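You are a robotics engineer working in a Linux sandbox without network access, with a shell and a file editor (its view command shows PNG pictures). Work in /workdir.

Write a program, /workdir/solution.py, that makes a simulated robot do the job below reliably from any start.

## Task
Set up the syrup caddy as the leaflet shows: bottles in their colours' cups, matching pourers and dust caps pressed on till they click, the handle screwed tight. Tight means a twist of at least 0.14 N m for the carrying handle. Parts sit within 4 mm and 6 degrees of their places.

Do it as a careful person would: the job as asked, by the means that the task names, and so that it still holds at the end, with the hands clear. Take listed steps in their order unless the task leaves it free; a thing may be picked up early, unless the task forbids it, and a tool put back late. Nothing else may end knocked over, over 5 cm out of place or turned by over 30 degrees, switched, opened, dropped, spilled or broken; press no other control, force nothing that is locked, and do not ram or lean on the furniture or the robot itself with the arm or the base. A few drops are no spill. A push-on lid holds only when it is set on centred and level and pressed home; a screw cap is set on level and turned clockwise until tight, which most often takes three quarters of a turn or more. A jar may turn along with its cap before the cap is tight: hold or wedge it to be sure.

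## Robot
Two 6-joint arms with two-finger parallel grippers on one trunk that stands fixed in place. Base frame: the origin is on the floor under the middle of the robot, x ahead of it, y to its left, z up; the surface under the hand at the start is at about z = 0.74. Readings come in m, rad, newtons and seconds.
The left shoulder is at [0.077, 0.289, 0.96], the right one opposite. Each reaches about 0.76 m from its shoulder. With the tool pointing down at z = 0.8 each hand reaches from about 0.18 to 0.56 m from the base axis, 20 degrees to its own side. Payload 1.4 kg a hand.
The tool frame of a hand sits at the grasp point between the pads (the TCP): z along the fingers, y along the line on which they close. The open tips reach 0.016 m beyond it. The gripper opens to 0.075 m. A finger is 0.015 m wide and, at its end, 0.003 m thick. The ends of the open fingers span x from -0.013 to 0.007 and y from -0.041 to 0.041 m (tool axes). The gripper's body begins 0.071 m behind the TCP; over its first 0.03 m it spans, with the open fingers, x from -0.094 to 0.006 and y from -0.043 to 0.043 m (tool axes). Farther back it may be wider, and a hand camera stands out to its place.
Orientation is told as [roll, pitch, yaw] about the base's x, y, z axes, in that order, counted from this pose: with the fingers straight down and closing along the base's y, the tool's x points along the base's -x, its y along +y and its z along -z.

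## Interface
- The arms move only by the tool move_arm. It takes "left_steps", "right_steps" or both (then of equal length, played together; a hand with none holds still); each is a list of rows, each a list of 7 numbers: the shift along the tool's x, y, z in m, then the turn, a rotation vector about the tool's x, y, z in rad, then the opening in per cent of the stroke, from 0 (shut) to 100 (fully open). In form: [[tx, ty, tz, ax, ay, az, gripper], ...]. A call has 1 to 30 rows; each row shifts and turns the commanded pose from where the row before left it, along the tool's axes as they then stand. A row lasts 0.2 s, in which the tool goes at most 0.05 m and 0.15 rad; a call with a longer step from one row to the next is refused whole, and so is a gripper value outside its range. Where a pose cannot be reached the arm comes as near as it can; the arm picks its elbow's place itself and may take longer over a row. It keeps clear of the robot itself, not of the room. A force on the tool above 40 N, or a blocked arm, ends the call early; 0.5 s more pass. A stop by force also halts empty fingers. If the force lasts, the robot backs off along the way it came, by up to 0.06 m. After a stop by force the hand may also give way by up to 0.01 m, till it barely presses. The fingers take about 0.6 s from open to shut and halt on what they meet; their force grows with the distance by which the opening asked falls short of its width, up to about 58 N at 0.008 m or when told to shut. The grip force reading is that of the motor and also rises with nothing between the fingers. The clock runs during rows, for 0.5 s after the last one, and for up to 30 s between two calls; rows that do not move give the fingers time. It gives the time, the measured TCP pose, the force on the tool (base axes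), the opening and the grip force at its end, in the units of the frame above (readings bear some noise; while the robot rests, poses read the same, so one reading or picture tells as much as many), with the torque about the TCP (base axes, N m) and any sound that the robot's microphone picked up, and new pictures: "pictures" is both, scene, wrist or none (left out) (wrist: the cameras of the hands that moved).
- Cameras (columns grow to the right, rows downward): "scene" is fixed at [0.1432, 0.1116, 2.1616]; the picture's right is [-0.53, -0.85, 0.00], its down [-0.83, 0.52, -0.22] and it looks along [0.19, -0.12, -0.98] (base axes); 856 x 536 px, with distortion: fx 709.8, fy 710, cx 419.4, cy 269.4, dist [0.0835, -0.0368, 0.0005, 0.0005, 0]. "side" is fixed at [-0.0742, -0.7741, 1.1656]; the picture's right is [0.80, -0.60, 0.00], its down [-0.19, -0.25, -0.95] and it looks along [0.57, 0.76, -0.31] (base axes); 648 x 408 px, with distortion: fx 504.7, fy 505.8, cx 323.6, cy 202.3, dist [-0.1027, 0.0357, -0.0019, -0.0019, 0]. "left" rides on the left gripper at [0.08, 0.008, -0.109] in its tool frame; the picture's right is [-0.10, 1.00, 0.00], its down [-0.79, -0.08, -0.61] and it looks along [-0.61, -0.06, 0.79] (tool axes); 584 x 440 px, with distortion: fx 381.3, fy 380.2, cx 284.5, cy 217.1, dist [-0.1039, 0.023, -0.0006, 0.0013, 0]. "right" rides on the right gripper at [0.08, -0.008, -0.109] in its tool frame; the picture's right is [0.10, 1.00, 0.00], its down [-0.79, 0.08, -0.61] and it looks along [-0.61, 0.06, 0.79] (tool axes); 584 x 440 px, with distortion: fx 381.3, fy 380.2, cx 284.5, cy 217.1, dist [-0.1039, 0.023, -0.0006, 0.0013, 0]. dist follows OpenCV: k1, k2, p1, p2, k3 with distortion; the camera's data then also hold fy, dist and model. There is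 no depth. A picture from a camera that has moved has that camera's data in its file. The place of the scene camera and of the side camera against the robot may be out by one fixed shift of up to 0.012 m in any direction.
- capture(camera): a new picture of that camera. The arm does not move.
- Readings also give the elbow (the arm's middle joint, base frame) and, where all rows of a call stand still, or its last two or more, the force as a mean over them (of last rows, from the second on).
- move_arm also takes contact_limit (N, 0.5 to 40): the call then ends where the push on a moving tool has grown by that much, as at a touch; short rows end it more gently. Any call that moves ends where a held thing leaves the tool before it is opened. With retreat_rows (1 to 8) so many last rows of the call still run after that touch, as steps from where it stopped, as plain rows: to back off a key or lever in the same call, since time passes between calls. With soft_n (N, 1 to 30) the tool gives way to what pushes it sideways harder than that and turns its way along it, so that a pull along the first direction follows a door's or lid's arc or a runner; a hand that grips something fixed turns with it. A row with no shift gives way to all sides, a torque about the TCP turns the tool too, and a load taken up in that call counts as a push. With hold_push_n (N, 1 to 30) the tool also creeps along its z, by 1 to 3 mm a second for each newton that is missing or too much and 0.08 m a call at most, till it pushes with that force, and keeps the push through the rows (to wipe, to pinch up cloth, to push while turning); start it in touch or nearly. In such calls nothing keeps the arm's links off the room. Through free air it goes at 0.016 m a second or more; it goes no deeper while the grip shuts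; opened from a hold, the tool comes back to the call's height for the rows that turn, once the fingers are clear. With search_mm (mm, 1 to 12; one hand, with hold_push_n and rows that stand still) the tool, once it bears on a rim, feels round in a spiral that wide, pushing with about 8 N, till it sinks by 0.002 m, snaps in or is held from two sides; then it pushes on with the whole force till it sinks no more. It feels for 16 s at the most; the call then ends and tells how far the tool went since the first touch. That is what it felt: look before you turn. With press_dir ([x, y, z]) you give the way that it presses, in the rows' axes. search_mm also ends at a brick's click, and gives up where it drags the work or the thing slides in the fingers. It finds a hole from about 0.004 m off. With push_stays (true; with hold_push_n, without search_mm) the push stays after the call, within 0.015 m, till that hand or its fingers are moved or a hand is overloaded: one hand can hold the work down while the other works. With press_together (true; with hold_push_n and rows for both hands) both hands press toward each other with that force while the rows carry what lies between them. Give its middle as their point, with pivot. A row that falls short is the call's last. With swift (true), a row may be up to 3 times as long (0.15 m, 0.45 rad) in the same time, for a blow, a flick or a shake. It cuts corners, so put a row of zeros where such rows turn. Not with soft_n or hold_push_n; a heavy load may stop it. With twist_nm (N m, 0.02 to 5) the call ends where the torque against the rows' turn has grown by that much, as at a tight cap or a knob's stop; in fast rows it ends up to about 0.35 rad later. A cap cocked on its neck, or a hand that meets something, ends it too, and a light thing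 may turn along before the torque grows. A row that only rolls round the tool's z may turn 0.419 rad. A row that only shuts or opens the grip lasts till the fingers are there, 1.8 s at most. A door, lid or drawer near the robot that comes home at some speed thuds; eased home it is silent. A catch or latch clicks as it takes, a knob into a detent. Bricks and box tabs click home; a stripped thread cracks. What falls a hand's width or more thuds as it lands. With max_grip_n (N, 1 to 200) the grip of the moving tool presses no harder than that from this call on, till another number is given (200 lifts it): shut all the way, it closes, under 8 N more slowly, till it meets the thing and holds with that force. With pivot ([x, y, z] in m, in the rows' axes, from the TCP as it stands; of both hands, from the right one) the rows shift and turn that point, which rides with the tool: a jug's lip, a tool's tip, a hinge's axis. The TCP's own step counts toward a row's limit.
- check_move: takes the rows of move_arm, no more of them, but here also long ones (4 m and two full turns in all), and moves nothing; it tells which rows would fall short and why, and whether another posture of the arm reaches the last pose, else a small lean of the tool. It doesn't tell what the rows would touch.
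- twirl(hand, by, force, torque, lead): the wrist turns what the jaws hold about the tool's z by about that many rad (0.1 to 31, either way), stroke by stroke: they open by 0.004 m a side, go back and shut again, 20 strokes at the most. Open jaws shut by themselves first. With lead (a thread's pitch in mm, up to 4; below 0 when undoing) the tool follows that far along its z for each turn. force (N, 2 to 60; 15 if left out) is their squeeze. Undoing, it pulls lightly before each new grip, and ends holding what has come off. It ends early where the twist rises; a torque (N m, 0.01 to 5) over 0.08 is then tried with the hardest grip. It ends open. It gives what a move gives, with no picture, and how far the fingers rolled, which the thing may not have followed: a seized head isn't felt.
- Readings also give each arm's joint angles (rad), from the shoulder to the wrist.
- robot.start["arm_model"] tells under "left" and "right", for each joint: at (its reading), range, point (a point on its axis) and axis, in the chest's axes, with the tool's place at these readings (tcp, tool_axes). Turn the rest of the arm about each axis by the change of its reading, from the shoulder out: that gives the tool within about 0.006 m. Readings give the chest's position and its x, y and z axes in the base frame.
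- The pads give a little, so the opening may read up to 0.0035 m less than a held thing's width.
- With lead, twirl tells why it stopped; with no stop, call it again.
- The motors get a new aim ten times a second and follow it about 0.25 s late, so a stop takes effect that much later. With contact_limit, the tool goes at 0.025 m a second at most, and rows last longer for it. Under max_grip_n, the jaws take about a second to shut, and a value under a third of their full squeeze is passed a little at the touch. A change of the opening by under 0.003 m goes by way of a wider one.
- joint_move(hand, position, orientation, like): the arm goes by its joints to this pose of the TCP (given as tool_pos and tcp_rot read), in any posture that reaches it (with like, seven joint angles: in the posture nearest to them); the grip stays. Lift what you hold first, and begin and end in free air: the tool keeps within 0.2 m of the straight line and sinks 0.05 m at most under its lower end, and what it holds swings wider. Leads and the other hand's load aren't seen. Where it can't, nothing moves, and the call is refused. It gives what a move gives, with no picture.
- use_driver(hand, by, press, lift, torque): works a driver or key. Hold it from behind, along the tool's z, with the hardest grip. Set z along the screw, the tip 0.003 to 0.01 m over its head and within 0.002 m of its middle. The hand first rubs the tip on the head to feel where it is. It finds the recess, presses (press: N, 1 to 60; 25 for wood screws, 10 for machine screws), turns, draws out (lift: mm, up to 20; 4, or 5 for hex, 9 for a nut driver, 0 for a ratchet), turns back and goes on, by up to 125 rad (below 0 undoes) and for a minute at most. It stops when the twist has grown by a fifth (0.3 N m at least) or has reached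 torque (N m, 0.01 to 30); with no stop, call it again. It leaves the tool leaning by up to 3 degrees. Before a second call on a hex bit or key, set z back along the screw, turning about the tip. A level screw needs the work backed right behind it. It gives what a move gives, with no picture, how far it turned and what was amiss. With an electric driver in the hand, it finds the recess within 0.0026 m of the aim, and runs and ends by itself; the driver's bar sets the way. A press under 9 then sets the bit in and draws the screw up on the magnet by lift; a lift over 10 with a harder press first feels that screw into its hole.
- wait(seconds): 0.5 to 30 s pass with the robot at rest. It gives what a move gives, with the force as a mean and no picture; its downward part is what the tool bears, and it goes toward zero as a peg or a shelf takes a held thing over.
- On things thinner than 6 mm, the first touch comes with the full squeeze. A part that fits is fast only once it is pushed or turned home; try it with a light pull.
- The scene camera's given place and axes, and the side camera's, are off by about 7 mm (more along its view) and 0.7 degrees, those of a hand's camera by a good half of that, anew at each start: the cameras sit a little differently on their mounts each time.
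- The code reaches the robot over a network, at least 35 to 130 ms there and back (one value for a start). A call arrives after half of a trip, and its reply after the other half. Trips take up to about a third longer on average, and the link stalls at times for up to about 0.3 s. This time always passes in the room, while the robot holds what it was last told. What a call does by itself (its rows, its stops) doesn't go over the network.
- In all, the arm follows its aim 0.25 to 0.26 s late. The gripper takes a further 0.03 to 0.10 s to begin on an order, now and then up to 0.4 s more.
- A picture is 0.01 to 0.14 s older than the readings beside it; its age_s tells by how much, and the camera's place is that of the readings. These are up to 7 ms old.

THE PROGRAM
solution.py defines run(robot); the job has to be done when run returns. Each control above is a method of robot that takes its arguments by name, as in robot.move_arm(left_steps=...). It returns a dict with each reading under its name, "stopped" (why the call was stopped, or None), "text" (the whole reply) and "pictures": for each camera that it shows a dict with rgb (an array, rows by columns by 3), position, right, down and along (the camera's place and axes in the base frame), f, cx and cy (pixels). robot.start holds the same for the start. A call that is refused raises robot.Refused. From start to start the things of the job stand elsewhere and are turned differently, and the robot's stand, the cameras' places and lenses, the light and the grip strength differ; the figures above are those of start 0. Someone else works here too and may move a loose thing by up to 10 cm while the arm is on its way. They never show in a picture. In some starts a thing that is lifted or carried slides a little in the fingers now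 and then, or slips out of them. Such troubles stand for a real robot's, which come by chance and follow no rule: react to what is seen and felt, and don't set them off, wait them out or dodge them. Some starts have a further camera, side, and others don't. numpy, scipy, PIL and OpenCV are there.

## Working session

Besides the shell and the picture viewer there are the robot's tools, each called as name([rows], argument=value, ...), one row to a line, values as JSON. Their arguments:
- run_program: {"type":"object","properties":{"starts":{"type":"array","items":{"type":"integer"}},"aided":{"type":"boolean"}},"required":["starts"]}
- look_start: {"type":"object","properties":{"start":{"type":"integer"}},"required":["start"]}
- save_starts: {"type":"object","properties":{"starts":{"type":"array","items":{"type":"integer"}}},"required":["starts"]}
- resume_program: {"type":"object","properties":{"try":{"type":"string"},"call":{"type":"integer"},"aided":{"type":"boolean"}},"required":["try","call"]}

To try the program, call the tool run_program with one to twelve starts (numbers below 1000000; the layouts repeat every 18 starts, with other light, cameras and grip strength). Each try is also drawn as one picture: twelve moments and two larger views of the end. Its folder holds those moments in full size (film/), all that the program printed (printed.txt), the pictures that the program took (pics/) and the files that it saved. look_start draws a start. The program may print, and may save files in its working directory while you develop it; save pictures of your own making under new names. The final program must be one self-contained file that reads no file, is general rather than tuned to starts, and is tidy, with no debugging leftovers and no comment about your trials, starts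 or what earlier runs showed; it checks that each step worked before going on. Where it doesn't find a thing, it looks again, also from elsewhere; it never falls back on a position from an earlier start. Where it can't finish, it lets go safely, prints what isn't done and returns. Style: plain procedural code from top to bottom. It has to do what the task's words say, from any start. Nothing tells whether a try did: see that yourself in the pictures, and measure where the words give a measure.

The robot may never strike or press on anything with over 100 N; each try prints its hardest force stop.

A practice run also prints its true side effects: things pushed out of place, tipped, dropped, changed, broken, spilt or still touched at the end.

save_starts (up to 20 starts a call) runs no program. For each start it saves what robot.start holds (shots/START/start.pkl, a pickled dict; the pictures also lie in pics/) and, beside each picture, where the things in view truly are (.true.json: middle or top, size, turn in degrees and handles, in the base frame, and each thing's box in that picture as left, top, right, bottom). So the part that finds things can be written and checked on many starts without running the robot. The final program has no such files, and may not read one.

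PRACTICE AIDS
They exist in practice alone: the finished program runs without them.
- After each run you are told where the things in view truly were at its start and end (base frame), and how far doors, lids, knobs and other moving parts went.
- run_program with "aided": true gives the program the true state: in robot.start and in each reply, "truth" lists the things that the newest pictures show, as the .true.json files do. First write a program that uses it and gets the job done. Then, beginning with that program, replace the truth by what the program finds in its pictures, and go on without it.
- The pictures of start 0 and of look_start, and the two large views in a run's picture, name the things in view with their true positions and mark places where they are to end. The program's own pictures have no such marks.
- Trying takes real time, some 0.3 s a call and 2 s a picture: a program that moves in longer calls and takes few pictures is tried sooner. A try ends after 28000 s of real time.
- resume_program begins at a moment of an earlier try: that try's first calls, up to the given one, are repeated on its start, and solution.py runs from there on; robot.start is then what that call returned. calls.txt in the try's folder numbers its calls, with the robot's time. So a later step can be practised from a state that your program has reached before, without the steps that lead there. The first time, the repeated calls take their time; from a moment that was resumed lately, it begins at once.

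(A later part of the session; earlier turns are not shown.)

```bash
cd /workdir && ls -la . src runs && cat src/a_head.py
```

```text
.:
total 240
drwxr-xr-x  9 agent agent   4096 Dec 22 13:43 .
drwxr-xr-x 22 root  root    4096 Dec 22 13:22 ..
drwxr-xr-x  2 agent agent   4096 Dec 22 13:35 __pycache__
-rw-r--r--  1 agent agent   3610 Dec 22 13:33 cal1.py
-rw-r--r--  1 agent agent   1254 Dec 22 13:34 cal2.py
-rw-r--r--  1 agent agent 121025 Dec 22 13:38 cal3.pkl
-rw-r--r--  1 agent agent   1437 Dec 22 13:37 cal3.py
-rw-r--r--  1 agent agent    663 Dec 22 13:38 cal4.py
-rw-r--r--  1 agent agent   2101 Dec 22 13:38 cal5.py
-rw-r--r--  1 agent agent    726 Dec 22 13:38 cal6.py
-rw-r--r--  1 agent agent    533 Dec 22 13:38 cal7.py
-rw-r--r--  1 agent agent   1167 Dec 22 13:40 cal8.py
-rw-r--r--  1 agent agent   2129 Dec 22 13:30 dev.py
-rw-r--r--  1 agent agent   1093 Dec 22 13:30 exp1.py
-rw-r--r--  1 agent agent   1775 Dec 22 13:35 exp2.py
-rw-r--r--  1 agent agent   2273 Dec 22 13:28 kin.py
-rw-r--r--  1 agent agent    862 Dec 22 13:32 mont.py
drwxr-xr-x  2 agent agent   4096 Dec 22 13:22 pics
drwxr-xr-x  7 agent agent   4096 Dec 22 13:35 runs
drwxr-xr-x 20 agent agent   4096 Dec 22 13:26 shots
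-rw-r--r--  1 agent agent   3904 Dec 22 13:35 solution.py
drwxr-xr-x  2 agent agent   4096 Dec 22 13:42 src
drwxr-xr-x  3 agent agent   4096 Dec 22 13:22 start0
-rw-r--r--  1 agent agent   1124 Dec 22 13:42 t1.py
-rw-r--r--  1 agent agent    635 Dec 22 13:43 t2.py
-rw-r--r--  1 agent agent   1481 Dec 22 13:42 t_survey.py
-rw-r--r--  1 agent agent    851 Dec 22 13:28 tab.py
-rw-r--r--  1 agent agent   5368 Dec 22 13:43 tools.py
drwxr-xr-x  2 agent agent   4096 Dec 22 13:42 v
-rw-r--r--  1 agent agent   4031 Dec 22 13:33 vis.py

runs:
total 28
drwxr-xr-x 7 agent agent 4096 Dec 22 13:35 .
drwxr-xr-x 9 agent agent 4096 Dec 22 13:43 ..
drwxr-xr-x 4 agent agent 4096 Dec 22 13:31 002_start0
drwxr-xr-x 4 agent agent 4096 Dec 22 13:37 003_start0
drwxr-xr-x 4 agent agent 4096 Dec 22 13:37 003_start12
drwxr-xr-x 4 agent agent 4096 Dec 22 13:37 003_start3
drwxr-xr-x 4 agent agent 4096 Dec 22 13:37 003_start6

src:
total 44
drwxr-xr-x 2 agent agent  4096 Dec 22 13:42 .
drwxr-xr-x 9 agent agent  4096 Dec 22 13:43 ..
-rw-r--r-- 1 agent agent 11728 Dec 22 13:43 a_head.py
-rw-r--r-- 1 agent agent 21791 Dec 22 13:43 b_vision.py
"""Sets up the syrup caddy in the leaflet's order: bottles, pourers, dust caps, handle.

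Every part of the kit is round, so it is described by its profile. One Kalman filter holds the
poses of all parts together with the errors of the arms and the cameras, and each picture refines
it by matching the parts' outlines. Lengths are in m and angles in rad unless told otherwise.
"""
import cv2
import numpy as np
from scipy.ndimage import gaussian_filter1d
from scipy.optimize import linear_sum_assignment
from scipy.spatial.transform import Rotation

MM = 0.001
DEG = np.pi / 180
UP = np.array([0.0, 0.0, 1.0])
TOOL_DOWN = np.diag([-1.0, 1.0, -1.0])
HANDS = {"left": 1, "right": -1}
TABLE = 0.74
COLOURS = ["red", "green", "yellow", "blue", "purple"]

# Paints that are told by colour: lowest and highest hue (degrees) and least saturation.
PAINTS = {"red": (-20, 15, 0.4), "green": (80, 165, 0.25), "yellow": (38.5, 68, 0.55),
          "blue": (195, 241, 0.3), "purple": (249, 305, 0.22), "wood": (17, 39, 0.3),
          "knob": (-10, 34, 0.22)}

# Profiles in mm: radius, height and the paint up to the next point ("own" is the part's colour).
SHAPES = {
    "caddy": [[(106, 0, None), (106, 18, None), (105.1, 21, "wood"), (102, 22, "wood"), (0, 22, None)],
              [(11, 22, None), (11, 36, "steel"), (5.5, 36, None), (4, 34, None)]],
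    "cup": [[(27, 0, "own"), (27, 21.3, "own"), (26.3, 22, "own"), (24.3, 22, "own"),
             (23.5, 21, "own"), (23.5, 0, None)]],
    "bottle": [[(19.5, 4, "own"), (19.5, 85, "own"), (0, 85, None)],
               [(22.2, 28, "own"), (22.2, 31, "paper"), (22.2, 57, "own"), (22.2, 62.5, None)],
               [(0, 0, "glass"), (22, 0, "glass"), (22, 88, "glass"), (11.2, 108, "glass"),
                (12, 122, "glass"), (9, 122, None)]],
    "pourer": [[(0, 0, "own"), (7, 0, "own"), (8.5, 20, "own"), (13, 20, "own"), (13, 30, "own"),
                (12, 31, "own"), (9.5, 31, None), (4.7, 33, "steel"), (3.2, 70, "steel"), (0, 70, None)]],
    "cap": [[(0, 0, "own"), (8, 0, "own"), (8, 23.5, "own"), (5, 24.7, "own"), (0, 25, None)]],
    "handle": [[(0, 0, "steel"), (4, 0, "steel"), (4, 10, "steel"), (6, 10, "steel"), (6, 178, "knob"),
                (10, 178, "knob"), (16.3, 185, "knob"), (16.3, 207, "knob"), (8, 212, "knob"), (0, 212, None)]],
    "sleeve": [[(9.3, 25, "steel"), (9.3, 79, "steel"), (7, 79, None)]],
    "rack": [],
}
CUP_CIRCLE = 68 * MM
CADDY_RADIUS = 106 * MM
RACK_SIZE = np.array([325, 96, 30]) * MM
RACK_PITCH = 52 * MM
RACK_ROWS = {"pourer": 25 * MM, "cap": -25 * MM}
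RACK_HEIGHTS = {"pourer": 10 * MM, "cap": 30 * MM, "handle": 5 * MM, "sleeve": 5 * MM}

# A finger's sections in mm, tool axes: z, least x and thickness. Its back lies at x = 7.
FINGER = [(16, 2, 3), (0, -9, 6.5), (-20, -27, 11.5), (-40, -52, 19), (-62, -92, 26)]
FINGERTIP = np.array([4.5, 1.5, 16.3]) * MM
STROKE = 0.075
JOINT_STIFFNESS = np.array([80, 80, 80, 40, 10, 10])

ARM = {}
NODE = {}
FILTER = {}


class Trouble(Exception):
    """A step did not work."""


# ---------------------------------------------------------------- geometry

def unit(v):
    return v / np.maximum(np.linalg.norm(v, axis=-1, keepdims=True), 1e-12)


def turn(vector):
    return cv2.Rodrigues(np.array(vector, float))[0]


def turn_vector(matrix):
    return Rotation.from_matrix(matrix).as_rotvec()


def heading(angle):
    return np.array([np.cos(angle), np.sin(angle), 0.0])


def frame(place=(0, 0, 0), axes=np.eye(3)):
    pose = np.eye(4)
    pose[:3, :3], pose[:3, 3] = axes, place
    return pose


def inverse(pose):
    return frame(-pose[:3, 3] @ pose[:3, :3], pose[:3, :3].T)


def carry(pose, points):
    return np.asarray(points) @ pose[:3, :3].T + pose[:3, 3]


def raised(pose, height):
    return frame(height * UP) @ pose


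def gap(start, end):
    """Shift and turn, in base axes, that lead from one pose to another."""
    return np.r_[end[:3, 3] - start[:3, 3], turn_vector(end[:3, :3] @ start[:3, :3].T)]


def nudged(pose, step):
    return frame(pose[:3, 3] + step[:3], turn(step[3:]) @ pose[:3, :3])


def adjoint(pose):
    """Maps a small motion in a pose's own axes to one about the base's origin."""
    axes = pose[:3, :3]
    return np.block([[axes, np.cross(pose[:3, 3], axes.T).T], [np.zeros((3, 3)), axes]])


def tool_pose(place, yaw, lean):
    """The tool closing along a level line, its fingers leaning out from straight down."""
    return frame(place, turn(yaw * UP) @ turn([0, -lean, 0]) @ TOOL_DOWN)


def tilt(pose):
    return np.arccos(np.clip(pose[2, 2], -1, 1))


# ---------------------------------------------------------------- the arms' kinematics

def forward(hand, joints):
    """The tool's pose, and how it moves with each joint."""
    arm = ARM[hand]
    axes, shift, points, lines = np.eye(3), np.zeros(3), [], []
    for point, line, angle in zip(arm["points"], arm["lines"], joints - arm["at"]):
        points.append(axes @ point + shift)
        lines.append(axes @ line)
        axes = axes @ turn(line * angle)
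        shift = points[-1] - axes @ point
    pose = frame(shift, axes) @ arm["tool"]
    return pose, np.hstack([np.cross(lines, pose[:3, 3] - points), lines]).T


def solve_joints(hand, goal, joints):
    """Joint angles for a pose, or None unless it lies well within the arm's reach."""
    weight = np.array([1, 1, 1, 0.3, 0.3, 0.3])
    for _ in range(16):
        pose, moves = forward(hand, joints)
        miss, moves = gap(pose, goal) * weight, moves * weight[:, None]
        if np.linalg.norm(miss) < 0.05 * MM:
            return joints
        step = np.linalg.solve(moves.T @ moves + 1e-5 * np.eye(6), moves.T @ miss)
        joints = np.clip(joints + step / max(1, abs(step).max() / 0.5), *ARM[hand]["limits"])
    return None


# ---------------------------------------------------------------- the filter
# A node is a pose relative to its parent, with six error terms: shift and turn in its own axes.

def add_node(name, parent, pose, spread, kind=None, colour=None):
    if name not in NODE:
        size = len(FILTER["cov"])
        FILTER["cov"] = np.pad(FILTER["cov"], (0, 6))
        NODE[name] = {"slot": slice(size, size + 6), "kind": kind, "colour": colour}
    NODE[name].update(parent=parent, pose=pose)
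    slot = NODE[name]["slot"]
    FILTER["cov"][slot, :] = FILTER["cov"][:, slot] = 0
    loosen(name, spread)


def spread_of(level=0.0, height=0.0, lean=0.0, spin=0.0):
    """Standard deviations of a node from mm and degrees."""
    return np.array([level * MM, level * MM, height * MM, lean * DEG, lean * DEG, spin * DEG])


def loosen(name, spread, about=None):
    """Makes a node less certain, in its own axes or in those of another pose."""
    ways = np.diag(spread) if about is None else adjoint(inverse(pose_of(name)) @ about) * spread
    slot = NODE[name]["slot"]
    FILTER["cov"][slot, slot] += ways @ ways.T


def pose_of(name):
    if name is None:
        return np.eye(4)
    above = ARM[name]["flange"] if name in ARM else pose_of(NODE[name]["parent"])
    return above @ NODE[name]["pose"]


def place_of(name):
    return pose_of(name)[:3, 3]


def lineage(name):
    return [] if name is None else [name] + lineage(NODE[name]["parent"])


def things():
    return [name for name in NODE if NODE[name]["kind"]]


def motion_of(name):
    """How a node moves in the base frame with each of the filter's error terms."""
    moves = np.zeros((6, len(FILTER["cov"])))
    for link in lineage(name):
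        moves[:, NODE[link]["slot"]] = adjoint(pose_of(link))
        if link in ARM:
            moves[:, NODE[link + " joints"]["slot"]] = ARM[link]["moves"]
    return moves


def place_flange(hand):
    """Where the hand is by its readings and the joints' estimated offsets."""
    arm = ARM[hand]
    pose, moves = forward(hand, arm["joints"] + arm["offsets"])
    arm["flange"] = pose @ inverse(forward(hand, arm["joints"])[0]) @ arm["read"]
    arm["moves"] = adjoint(frame(pose[:3, 3])) @ moves


def correct(step):
    for node in NODE.values():
        part = step[node["slot"]]
        node["pose"] = node["pose"] @ frame(part[:3], turn(part[3:]))
    for hand, arm in ARM.items():
        arm["offsets"] = arm["offsets"] + step[NODE[hand + " joints"]["slot"]]
        place_flange(hand)


def attach(name, parent):
    """From now on the node rides with another parent."""
    pose, node = pose_of(name), NODE[name]
    change = np.eye(len(FILTER["cov"]))
    change[node["slot"]] = adjoint(inverse(pose)) @ (motion_of(name) - motion_of(parent))
    FILTER["cov"] = change @ FILTER["cov"] @ change.T
    node.update(parent=parent, pose=inverse(pose_of(parent)) @ pose)


def weigh_in(information, pull, done):
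    """One pass of the iterated update. Gives the whole correction and the covariance after it."""
    cov = FILTER["cov"]
    cov = np.linalg.solve(np.eye(len(cov)) + cov @ information, cov)
    total = cov @ (pull + information @ done)
    correct(total - done)
    return total, (cov + cov.T) / 2


def take_readings(reply):
    """Keeps a reply's readings. What the offsets leave unexplained fades as an arm moves."""
    for hand, arm in ARM.items():
        joints = np.array(reply[hand + "_joint angles"])[arm["used"]]
        way = np.linalg.norm(joints - arm["joints"])
        axes = Rotation.from_euler("xyz", reply[hand + "_tcp_rot"]).as_matrix() @ TOOL_DOWN
        arm.update(joints=joints, read=frame(reply[hand + "_tool_pos"], axes),
                   opening=reply[hand + "_opening"], torque=np.array(reply[hand + "_torque"]),
                   force=np.array(reply.get(hand + "_mean force", reply[hand + "_ft_force"])))
        place_flange(hand)
        if way > 0.004:
            node, kept = NODE[hand], np.exp(-0.01 - way / 1.5)
            node["pose"] = nudged(np.eye(4), kept * gap(np.eye(4), node["pose"]))
            FILTER["cov"][node["slot"], :] *= kept
            FILTER["cov"][:, node["slot"]] *= kept
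            loosen(hand, spread_of(1, 1, 0.25, 0.25) * np.sqrt(1 - kept ** 2))


def begin(start):
    """Sets up the arms' models and the filter."""
    for table in (ARM, NODE, FILTER):
        table.clear()
    FILTER["cov"] = np.zeros((0, 0))
    chest = frame(start["chest position"], np.array(start["chest axes"]).T)
    for hand in HANDS:
        model = start["arm_model"][hand]
        low, high = np.array(model["range"]).T
        used = high > low
        low, high = low[used] + 0.12, high[used] - 0.12
        low[2] = max(low[2], 0.55)
        ARM[hand] = {"used": used, "limits": (low, high), "at": np.array(model["at"])[used],
                     "points": carry(chest, model["point"])[used],
                     "lines": unit(np.array(model["axis"])[used] @ chest[:3, :3].T),
                     "tool": chest @ frame(model["tcp"], np.array(model["tool_axes"]).T),
                     "joints": np.array(start[hand + "_joint angles"])[used],
                     "offsets": np.zeros(6), "grip": 100.0}
    take_readings(start)
    add_node("scene camera", None, camera_pose(start["pictures"]["scene"]), spread_of(11, 15, 0.7, 0.7))
    for hand, arm in ARM.items():
        arm["aim"] = arm["read"]
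        mount = inverse(arm["read"]) @ camera_pose(start["pictures"][hand])
        add_node(hand + " joints", None, np.eye(4), np.full(6, 0.04))
        add_node(hand, None, np.eye(4), spread_of(1, 1, 0.25, 0.25))
        add_node(hand + " camera", hand, mount, spread_of(3, 6, 0.4, 0.4))
        # The joints' offsets turn the tool by degrees but shift it by millimetres only.
        shifts, slot = forward(hand, arm["joints"])[1][:3] / (8 * MM), NODE[hand + " joints"]["slot"]
        FILTER["cov"][slot, slot] = np.linalg.inv(np.eye(6) / 0.04 ** 2 + shifts.T @ shifts)
```

```bash
cd /workdir && cat src/b_vision.py
```

```text
# ---------------------------------------------------------------- pictures

def camera_pose(picture):
    axes = np.array([picture["right"], picture["down"], picture["along"]]).T
    return frame(picture["position"], Rotation.from_matrix(axes).as_matrix())


def make_view(camera, picture):
    """A picture with its colour cast taken out, and its lens."""
    rgb = picture["rgb"].astype(np.float32)
    some = rgb[::4, ::4].reshape(-1, 3)
    top = some.max(1)
    grey = some[(top > np.median(top)) & (top < 250) & (some.min(1) > 0.65 * top)]
    if len(grey) > 50:
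        rgb /= np.median(grey / grey.mean(1, keepdims=True), 0)
    return {"camera": camera + " camera", "rgb": rgb, "maps": {},
            "hsv": cv2.cvtColor(cv2.GaussianBlur(rgb, (0, 0), 0.7), cv2.COLOR_RGB2HSV),
            "focal": np.array([picture["f"], picture.get("fy", picture["f"])]),
            "middle": np.array([picture["cx"], picture["cy"]]),
            "lens": np.array(picture.get("dist", np.zeros(5)), float)}


def paint_map(view, paint):
    """For each pixel, from 0 to 1, how much it looks like this paint."""
    if paint not in view["maps"]:
        low, high, least = PAINTS[paint]
        hue, saturation, value = cv2.split(view["hsv"])
        inside = (high - low) / 2 - abs((hue - (high + low) / 2 + 180) % 360 - 180)
        view["maps"][paint] = (np.clip(0.5 + inside / 6, 0, 1) * np.clip(0.5 + (saturation - least) / 0.2, 0, 1)
                               * np.clip((value * saturation - 4) / 8, 0, 1)).astype(np.float32)
    return view["maps"][paint]


def project(view, points):
    seen = carry(inverse(pose_of(view["camera"])), points)
    depth = np.maximum(seen[..., 2], 0.01)
    x, y = seen[..., 0] / depth, seen[..., 1] / depth
    k1, k2, p1, p2, k3 = view["lens"]
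    r = np.minimum(x * x + y * y, 1.5)
    k = 1 + r * (k1 + r * (k2 + r * k3)) + 2 * np.clip(p1 * y + p2 * x, -0.1, 0.1)
    return np.stack([x * k + p2 * r, y * k + p1 * r], -1) * view["focal"] + view["middle"]


def pixel_rates(view, points):
    """For each point, the 2 x 3 change of its pixel with its place."""
    steps = project(view, points[:, None] + 0.01 * MM * np.eye(3)) - project(view, points)[:, None]
    return steps.transpose(0, 2, 1) / (0.01 * MM)


def sample(image, pixels):
    """The image's values at a table (rows by columns by 2) of pixels; zero outside of it."""
    pixels = np.clip(pixels, -10, 5000).astype(np.float32)
    return cv2.remap(image, pixels[..., 0], pixels[..., 1], cv2.INTER_LINEAR)


def hand_pieces(hand, opening):
    """The hand as convex pieces of eight corners each, in tool axes."""
    def box(xs, ys, zs):
        return np.array([[x, y, z] for z in zs for y in ys for x in xs]) * MM

    pieces = []
    for side in (-1, 1):
        inner = side * opening / MM / 2
        sections = [box([front, 7], [inner, inner + side * thick], [z]) for z, front, thick in FINGER]
        pieces += [np.vstack(pair) for pair in zip(sections, sections[1:])]
    half = max(43, opening / MM / 2 + 26)
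    pieces += [box([-94, 8], [-half, half], [-75, -64]), box([-94, 8], [-43, 43], [-200, -75])]
    lens = NODE[hand + " camera"]["pose"][:3, 3]
    return pieces + [box([-85, 0], [-6, 6], [-20, 0]) + lens, box([-18, 25], [-16, 16], [-28, 16]) + lens]


def open_sight(view):
    """1 where neither the robot nor the picture's border is in the way."""
    height, width = view["rgb"].shape[:2]
    free = np.zeros((height, width), np.uint8)
    free[2:-2, 2:-2] = 1
    eye = inverse(pose_of(view["camera"]))
    for hand, arm in ARM.items():
        pieces = [carry(pose_of(hand), piece) for piece in hand_pieces(hand, arm["opening"])]
        if view["camera"] == hand + " camera":
            pieces = pieces[:-2]
        for piece in pieces:
            if carry(eye, piece)[:, 2].max() > 0.02:
                corners = np.clip(project(view, piece), -9000, 9000).round().astype(np.int32)
                cv2.fillConvexPoly(free, cv2.convexHull(corners), 0)
    return cv2.erode(free, np.ones((5, 5), np.uint8)).astype(np.float32)


# ---------------------------------------------------------------- outlines

def profile_edges(profile, eye, spacing):
    """Where a turned profile shows an edge from the eye's place.

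    Gives runs of radius, height, angle, the edge's direction (out, up, round), the direction
    away from its paint (out, up) and that paint.
    """
    corners = np.array([point[:2] for point in profile]) * MM
    paints = [None] + [point[2] for point in profile[:-1]] + [None]
    along = np.vstack([[0, 0], unit(np.diff(corners, axis=0)), [0, 0]])
    away, bearing = np.hypot(eye[0], eye[1]), np.arctan2(eye[1], eye[0])
    runs = []
    for k, (radius, height) in enumerate(corners):
        (out0, up0), (out1, up1) = along[k], along[k + 1]
        if radius > 0:
            angles = np.linspace(-np.pi, np.pi, int(max(10, 2 * np.pi * radius / spacing)), endpoint=False)
            before = up0 * (away * np.cos(angles) - radius) - out0 * (eye[2] - height) > 0
            after = up1 * (away * np.cos(angles) - radius) - out1 * (eye[2] - height) > 0
            bulges = out0 * up1 - up0 * out1 >= 0
            for mine, other, side in ((before, after, 0), (after, before, 1)):
                paint = paints[k + side]
                border = paint in ("own", "knob") and paints[k] != paints[k + 1]
                shown = angles[mine & np.where(other, border, bulges)] + bearing
                runs.append((radius, height, shown, (0, 0, 1), along[k + side] * (1 - 2 * side), paint))
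        if up1 > 0.2:
            grazing = (radius + out1 * (eye[2] - height) / up1) / max(away, MM)
            count = int(np.linalg.norm(corners[k + 1] - corners[k]) / spacing)
            if abs(grazing) < 1 and count:
                line = corners[k] + np.outer((np.arange(count) + 0.5) / count, corners[k + 1] - corners[k])
                for side in (-1, 1):
                    shown = np.full(count, bearing + side * np.arccos(grazing))
                    runs.append((line[:, 0], line[:, 1], shown, (out1, up1, 0), (up1, -out1), paints[k + 1]))
    return [run for run in runs if len(run[2]) and run[5] not in (None, "glass", "paper")]


def blocked(profile, eye, points):
    """Which points a turned profile hides from the eye, all in the profile's own frame."""
    corners = np.array([point[:2] for point in profile]) * MM
    rays = points - eye
    a, b, c = (rays[:, :2] ** 2).sum(1), rays[:, :2] @ eye[:2], eye[:2] @ eye[:2]
    near = np.flatnonzero(c - b * b / np.maximum(a, 1e-12) < corners[:, 0].max() ** 2)
    a, b, rise = a[near, None], b[near, None], rays[near, 2:]
    (radius, height), (out, up) = corners[:-1].T, np.diff(corners, axis=0).T
    wide = up * radius + out * (eye[2] - height)
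    qa, qb, qc = up ** 2 * a - (out * rise) ** 2 + 1e-30, up ** 2 * b - wide * out * rise, up ** 2 * c - wide ** 2
    square = qb * qb - qa * qc
    end = 1 - MM / np.linalg.norm(rays[near], axis=1, keepdims=True)
    hidden = np.zeros(len(points), bool)
    for sign in (-1, 1):
        t = np.clip((-qb + sign * np.sqrt(np.maximum(square, 0))) / qa, -1, 2)
        reach = np.sqrt(np.maximum(a * t * t + 2 * b * t + c, 0))
        share = ((reach - radius) * out + (eye[2] + t * rise - height) * up) / (out ** 2 + up ** 2)
        hidden[near] |= ((square > -1e-9 * qb * qb) & (t > 0) & (t < end) & (share >= 0) & (share <= 1)).any(1)
    return hidden


def outlines(view):
    """The edge points of all things that should show in a view, as a table of columns."""
    camera, free = pose_of(view["camera"]), open_sight(view)
    parts = [(np.zeros((0, 3)),) * 3 + (np.zeros(0, str),) * 2]
    for name in things():
        pose, node = pose_of(name), NODE[name]
        eye = carry(inverse(pose), camera[:3, 3])
        for profile in SHAPES[node["kind"]]:
            distance = np.linalg.norm(eye - UP * np.clip(eye[2], 0, profile[-1][1] * MM))
            for radius, height, angles, along, away, paint in profile_edges(profile, eye, 4 * distance / view["focal"][0]):
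                out = np.c_[np.cos(angles), np.sin(angles)] @ pose[:3, :2].T
                about = np.c_[-np.sin(angles), np.cos(angles)] @ pose[:3, :2].T
                axis = pose[:3, 2]
                parts.append((pose[:3, 3] + (out.T * radius).T + np.outer(height, axis),
                              along[0] * out + along[1] * axis + along[2] * about, away[0] * out + away[1] * axis,
                              np.full(len(out), node["colour"] if paint == "own" else paint), np.full(len(out), name)))
    point, along, away, paint, owner = (np.concatenate(column) for column in zip(*parts))
    pixel = project(view, point)
    cell = np.clip(pixel.round().astype(int), 0, np.array(free.shape[::-1]) - 1)
    shown = np.flatnonzero((free[cell[:, 1], cell[:, 0]] > 0) & ((point - camera[:3, 3]) @ camera[:3, 2] > 0.04))
    for name in things():
        back = inverse(pose_of(name))
        for profile in SHAPES[NODE[name]["kind"]]:
            hidden = blocked(profile, carry(back, camera[:3, 3]), carry(back, point[shown]))
            shown = shown[~hidden | ((owner[shown] == name) & (profile[0][2] == "glass"))]
        if NODE[name]["parent"] == "rack":
            shown = shown[(owner[shown] != name) | (point[shown, 2] > TABLE + RACK_SIZE[2] - MM)]
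    rates = pixel_rates(view, point[shown])
    normal = unit(np.einsum("nij,nj->ni", rates, along[shown])) @ [[0, 1], [-1, 0]]
    normal *= np.sign(np.einsum("ni,nij,nj->n", normal, rates, away[shown]))[:, None]
    pull = np.einsum("ni,nij->nj", normal, rates)
    return {"pixel": pixel[shown], "normal": normal, "paint": paint[shown], "owner": owner[shown],
            "point": point[shown], "rate": np.hstack([pull, np.cross(point[shown], pull)]),
            "coloured": np.isin(paint[shown], list(PAINTS))}


def find_edges(view, edges, reach):
    """How far along its normal each edge point's match lies, and whether it has one."""
    steps = np.arange(-reach - 4, reach + 4.1, 0.5)
    lines = edges["pixel"][:, None] + edges["normal"][:, None] * steps[:, None]
    change = 2 * np.linalg.norm(gaussian_filter1d(sample(view["rgb"], lines), 1.2, axis=1, order=1), axis=2)
    strength = change / 20
    for paint in set(edges["paint"]) & set(PAINTS):
        mine = edges["paint"] == paint
        strength[mine] = -7.5 * gaussian_filter1d(sample(paint_map(view, paint), lines[mine]), 3, axis=1, order=1)
    each = np.arange(len(lines))
    rough = np.argmax(strength * np.exp(-0.5 * (steps / reach) ** 2) * (abs(steps) <= reach), 1)
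    best = np.argmax(change * np.exp(-0.5 * ((steps - steps[rough, None]) / 2) ** 4), 1).clip(1, len(steps) - 2)
    low, peak, high = (change[each, best + k] for k in (-1, 0, 1))
    fine = np.clip(0.25 * (low - high) / np.minimum(low - 2 * peak + high, -1e-6), -0.5, 0.5)
    return steps[best] + fine, strength[each, rough] > 0.35


def find_shift(view, edges, chosen, spread):
    """The shift in the picture that best lays some coloured outlines on their paints."""
    stride = max(2.0, spread / 8)
    steps = np.arange(-np.ceil(3 * spread / stride), np.ceil(3 * spread / stride) + 1) * stride
    shifts = np.stack(np.meshgrid(steps, steps), -1).reshape(-1, 1, 2)
    chosen = np.flatnonzero(chosen)
    chosen, score = chosen[::1 + len(chosen) // 400], 0
    for paint in set(edges["paint"][chosen]):
        mine = chosen[edges["paint"][chosen] == paint]
        soft = cv2.GaussianBlur(paint_map(view, paint), (0, 0), stride)
        for side in (-1, 1):
            probes = edges["pixel"][mine] + side * 1.5 * stride * edges["normal"][mine]
            score = score - side * sample(soft, probes + shifts).sum(1) / len(chosen)
    return shifts[np.argmax(score - 0.01 * (shifts[:, 0] ** 2).sum(1) / spread ** 2), 0]


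def evidence(view, edges, misses, weights):
    """What the edges' misses tell about the filter's error terms.

    Each thing's outline may be a little shifted or swollen as a whole without that counting.
    """
    size, camera = len(FILTER["cov"]), motion_of(view["camera"])
    information, pull = np.zeros((size, size)), np.zeros(size)
    for name in set(edges["owner"][weights > 0]):
        mine = edges["owner"] == name
        table = np.c_[edges["rate"][mine], misses[mine], edges["normal"][mine], np.ones(mine.sum())]
        sums = table.T @ (table * weights[mine, None])
        sums = sums[:7, :7] - sums[:7, 7:] @ np.linalg.solve(sums[7:, 7:] + np.eye(3) / 0.35 ** 2, sums[7:, :7])
        moves = motion_of(name) - camera
        information += moves.T @ sums[:6, :6] @ moves
        pull += moves.T @ sums[:6, 6]
    return information, pull


def pixel_spread(view, edges, cov):
    """How unsure each edge point's place in the picture is."""
    spread, camera = np.zeros(len(edges["owner"])), motion_of(view["camera"])
    for name in set(edges["owner"]):
        mine, moves = edges["owner"] == name, motion_of(name) - camera
        spread[mine] = np.sqrt(abs((edges["rate"][mine] @ (moves @ cov @ moves.T) * edges["rate"][mine]).sum(1)))
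    return spread


def match(view):
    """Refines the filter with a view. Gives, for each thing in sight, the share of its outline found."""
    done, cov, support = np.zeros(len(FILTER["cov"])), FILTER["cov"], {}
    for together in (True, False):
        edges = outlines(view)
        spread = pixel_spread(view, edges, cov)
        bearer = {name: [link for link in lineage(name) if link not in ARM][-1] for name in things()}
        held = np.array([lineage(name)[-1] in ARM for name in edges["owner"]], bool)
        groups = held if together else np.array([bearer[name] for name in edges["owner"]])
        misses, weights = np.zeros(len(spread)), np.zeros(len(spread))
        for group in set(groups[edges["coloured"]]):
            mine = (groups == group) & edges["coloured"]
            doubt = np.percentile(spread[mine], 50 if together else 90)
            if mine.sum() > 10 and (doubt > 3 or done.any()):
                misses[mine] = edges["normal"][mine] @ find_shift(view, edges, mine, np.clip(doubt, 3, 45))
                weights[mine] = 1 / mine.sum() / (9 if together else 2)
        if weights.any():
            done, cov = weigh_in(*evidence(view, edges, misses, weights), done)
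    for reach in (9, 6, 4, 2.5, 2.5):
        edges = outlines(view)
        if not len(edges["owner"]):
            break
        misses, found = find_edges(view, edges, reach)
        found &= edges["coloured"] | (reach < 5)
        weights = found / (1 + (3 * misses / reach) ** 2) / (reach / 2.5) ** 2
        support = {}
        for name in set(edges["owner"]):
            mine = edges["owner"] == name
            told = mine & edges["coloured"] if (mine & edges["coloured"]).sum() >= 8 else mine
            if told.sum() >= 8:
                support[name] = np.mean((found & (abs(misses) < 0.6 * reach))[told])
            if support.get(name, 0) < 0.3 and reach < 5:
                weights[mine] = 0
        done, cov = weigh_in(*evidence(view, edges, misses, weights), done)
    FILTER["cov"] = cov
    return support


def match_fingertips(view, hand):
    """Finds where a hand's camera sits from the two fingertips. Tells whether they were clear."""
    pose = pose_of(hand)
    tips = carry(pose, [(FINGERTIP + [0, ARM[hand]["opening"] / 2, 0]) * [1, side, 1] for side in (-1, 1)])
    expected, seen = project(view, tips), []
    for pixel, ahead in zip(expected, unit(pixel_rates(view, tips) @ pose[:3, 2])):
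        left, top = (pixel - 35).astype(int)
        patch = view["rgb"][top:top + 70, left:left + 70].max(2)
        patch = cv2.resize(patch, None, fx=4, fy=4, interpolation=cv2.INTER_CUBIC)
        dark, light = np.percentile(patch, [2, 60])
        count, labels, stats, _ = cv2.connectedComponentsWithStats((patch < (dark + light) / 2).astype(np.uint8))
        if count < 2 or dark > 0.65 * light:
            return False
        finger = (np.argwhere(labels == 1 + np.argmax(stats[1:, 4]))[:, ::-1] + 0.5) / 4 - 0.5 + [left, top]
        seen.append(finger[finger @ ahead > (finger @ ahead).max() - 3].mean(0))
    span, wanted = seen[1] - seen[0], expected[1] - expected[0]
    if unit(span) @ unit(wanted) < np.cos(1.5 * DEG) or abs(np.linalg.norm(span) / np.linalg.norm(wanted) - 1) > 0.14:
        return False
    done = np.zeros(len(FILTER["cov"]))
    for _ in range(3):
        pull = pixel_rates(view, tips).reshape(4, 3)
        rates = np.hstack([pull, np.cross(tips.repeat(2, 0), pull)]) @ (motion_of(hand) - motion_of(view["camera"]))
        misses = (seen - project(view, tips)).ravel()
        done, cov = weigh_in(rates.T @ rates / 0.6 ** 2, rates.T @ misses / 0.6 ** 2, done)
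        tips, pose = carry(pose_of(hand) @ inverse(pose), tips), pose_of(hand)
    FILTER["cov"] = cov
    return True


# ---------------------------------------------------------------- searching the table

GRID_STEP = 3 * MM
GRID = np.stack(np.meshgrid(np.arange(0.2, 0.86, GRID_STEP), np.arange(-0.68, 0.68, GRID_STEP), TABLE,
                            indexing="ij"), -1)[:, :, 0]


def plan_view(view, paints, height):
    """Where on the grid over the table any of some paints shows at a height."""
    pixels = project(view, GRID + height * UP)
    return cv2.blur(np.max([sample(paint_map(view, paint), pixels) for paint in paints], 0), (2, 2), anchor=(0, 0))


def find_pattern(layers, yaws, allowed=1):
    """The pose on the table at which layers of (plan view, weight, points) score best, and that score."""
    best = (-np.inf, None)
    for yaw in yaws:
        score = np.zeros(GRID.shape[:2], np.float32)
        for plan, weight, points in layers:
            padded = np.pad(plan * np.float32(weight / len(points)), 70)
            for row, column, _ in (np.array(points) @ turn(yaw * UP).T / GRID_STEP + 70).astype(int):
                score += padded[row:row + score.shape[0], column:column + score.shape[1]]
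        score = score * allowed
        cell = np.unravel_index(np.argmax(score), score.shape)
        if score[cell] > best[0]:
            best = (score[cell], frame(GRID[cell], turn(yaw * UP)))
    return best[1], best[0]


def circle(radius, count, middle=(0, 0, 0)):
    return [middle + radius * heading(2 * np.pi * k / count) for k in range(count)]


def tell_colours(view, patches):
    """Gives each of five patches of points its own colour, and how plain the least plain one was."""
    scores = np.array([sample(paint_map(view, colour), project(view, np.array(patches))).mean(1) for colour in COLOURS]).T
    places, colours = linear_sum_assignment(-scores)
    return [COLOURS[k] for k in colours], scores[places, colours].min()


def find_caddy(view):
    cups = circle(CUP_CIRCLE, 5)
    rings = [circle(25 * MM, 10, cup) for cup in cups]
    coloured = plan_view(view, COLOURS, 40 * MM)
    pose, score = find_pattern([(coloured, 1, np.vstack(rings)), (coloured, -0.5, circle(15 * MM, 5)),
                                (plan_view(view, ["wood"], 22 * MM), 0.5, circle(-85 * MM, 5))],
                               np.arange(0, 72, 3) * DEG)
    colours, plain = tell_colours(view, [carry(raised(pose, 40 * MM), ring) for ring in rings])
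    if score < 0.8 or plain < 0.3:
        return False
    add_node("caddy", None, pose, spread_of(15, 0, 0, 4), "caddy")
    for cup, colour in zip(cups, colours):
        add_node(colour + " cup", "caddy", frame(cup + 22 * MM * UP), spread_of(), "cup", colour)
    return True


def rack_slot(kind, column):
    return np.array([(column - 2.5) * RACK_PITCH, RACK_ROWS.get(kind, RACK_ROWS["pourer"]), RACK_HEIGHTS[kind]])


def find_rack(view):
    """Finds the rack, and the colours of the parts on it unless these are known."""
    slots = [rack_slot(kind, column) for kind in RACK_ROWS for column in range(5)]
    half = RACK_SIZE / 2

    def rim(margin):
        return ([[x, side * (half[1] + margin), 0] for x in np.linspace(-0.14, 0.14, 6) for side in (-1, 1)]
                + [[side * (half[0] + margin), y, 0] for y in (-0.03, 0, 0.03) for side in (-1, 1)])

    wood = plan_view(view, ["wood"], RACK_SIZE[2])
    pose, score = find_pattern([(plan_view(view, COLOURS, 40 * MM), 1, slots), (wood, 1, rim(-8 * MM)),
                                (wood, -1, rim(12 * MM))], np.arange(0, 360, 2) * DEG)
    return pose if score > 0.9 else None


def stock_rack(view, pose):
    """Notes the rack with the parts on it. Tells whether their colours were plain."""
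    rows = {kind: tell_colours(view, [carry(raised(pose, height - RACK_HEIGHTS[kind]), circle(radius, 12, rack_slot(kind, column)))
                                      for column in range(5)])
            for kind, radius, height in (("pourer", 11 * MM, 38 * MM), ("cap", 5 * MM, 46 * MM))}
    add_node("rack", None, pose, spread_of(15, 0, 0, 3), "rack")
    for kind, (colours, _) in rows.items():
        for column, colour in enumerate(colours):
            add_node(f"{colour} {kind}", "rack", frame(rack_slot(kind, column)), spread_of(0.7, 0, 0.2), kind, colour)
    add_node("sleeve", "rack", frame(rack_slot("sleeve", 5.08)), spread_of(1), "sleeve")
    add_node("handle", "sleeve", np.eye(4), spread_of(0.5, 0.5, 1), "handle")
    return min(plain for _, plain in rows.values()) > 0.25


def find_bottle(view, colour):
    allowed = np.linalg.norm(GRID - place_of("caddy"), axis=2) > CADDY_RADIUS + 10 * MM
    top, foot = plan_view(view, [colour], 80 * MM), plan_view(view, [colour], 18 * MM)
    pose, score = find_pattern([(top, 1, circle(13 * MM, 8) + circle(5 * MM, 4)), (foot, 0.25, circle(10 * MM, 6)),
                                (top, -1, circle(36 * MM, 12))], [0], allowed)
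    if score > 0.6:
        add_node(colour + " bottle", None, pose, spread_of(12), "bottle", colour)
    return score > 0.6
```

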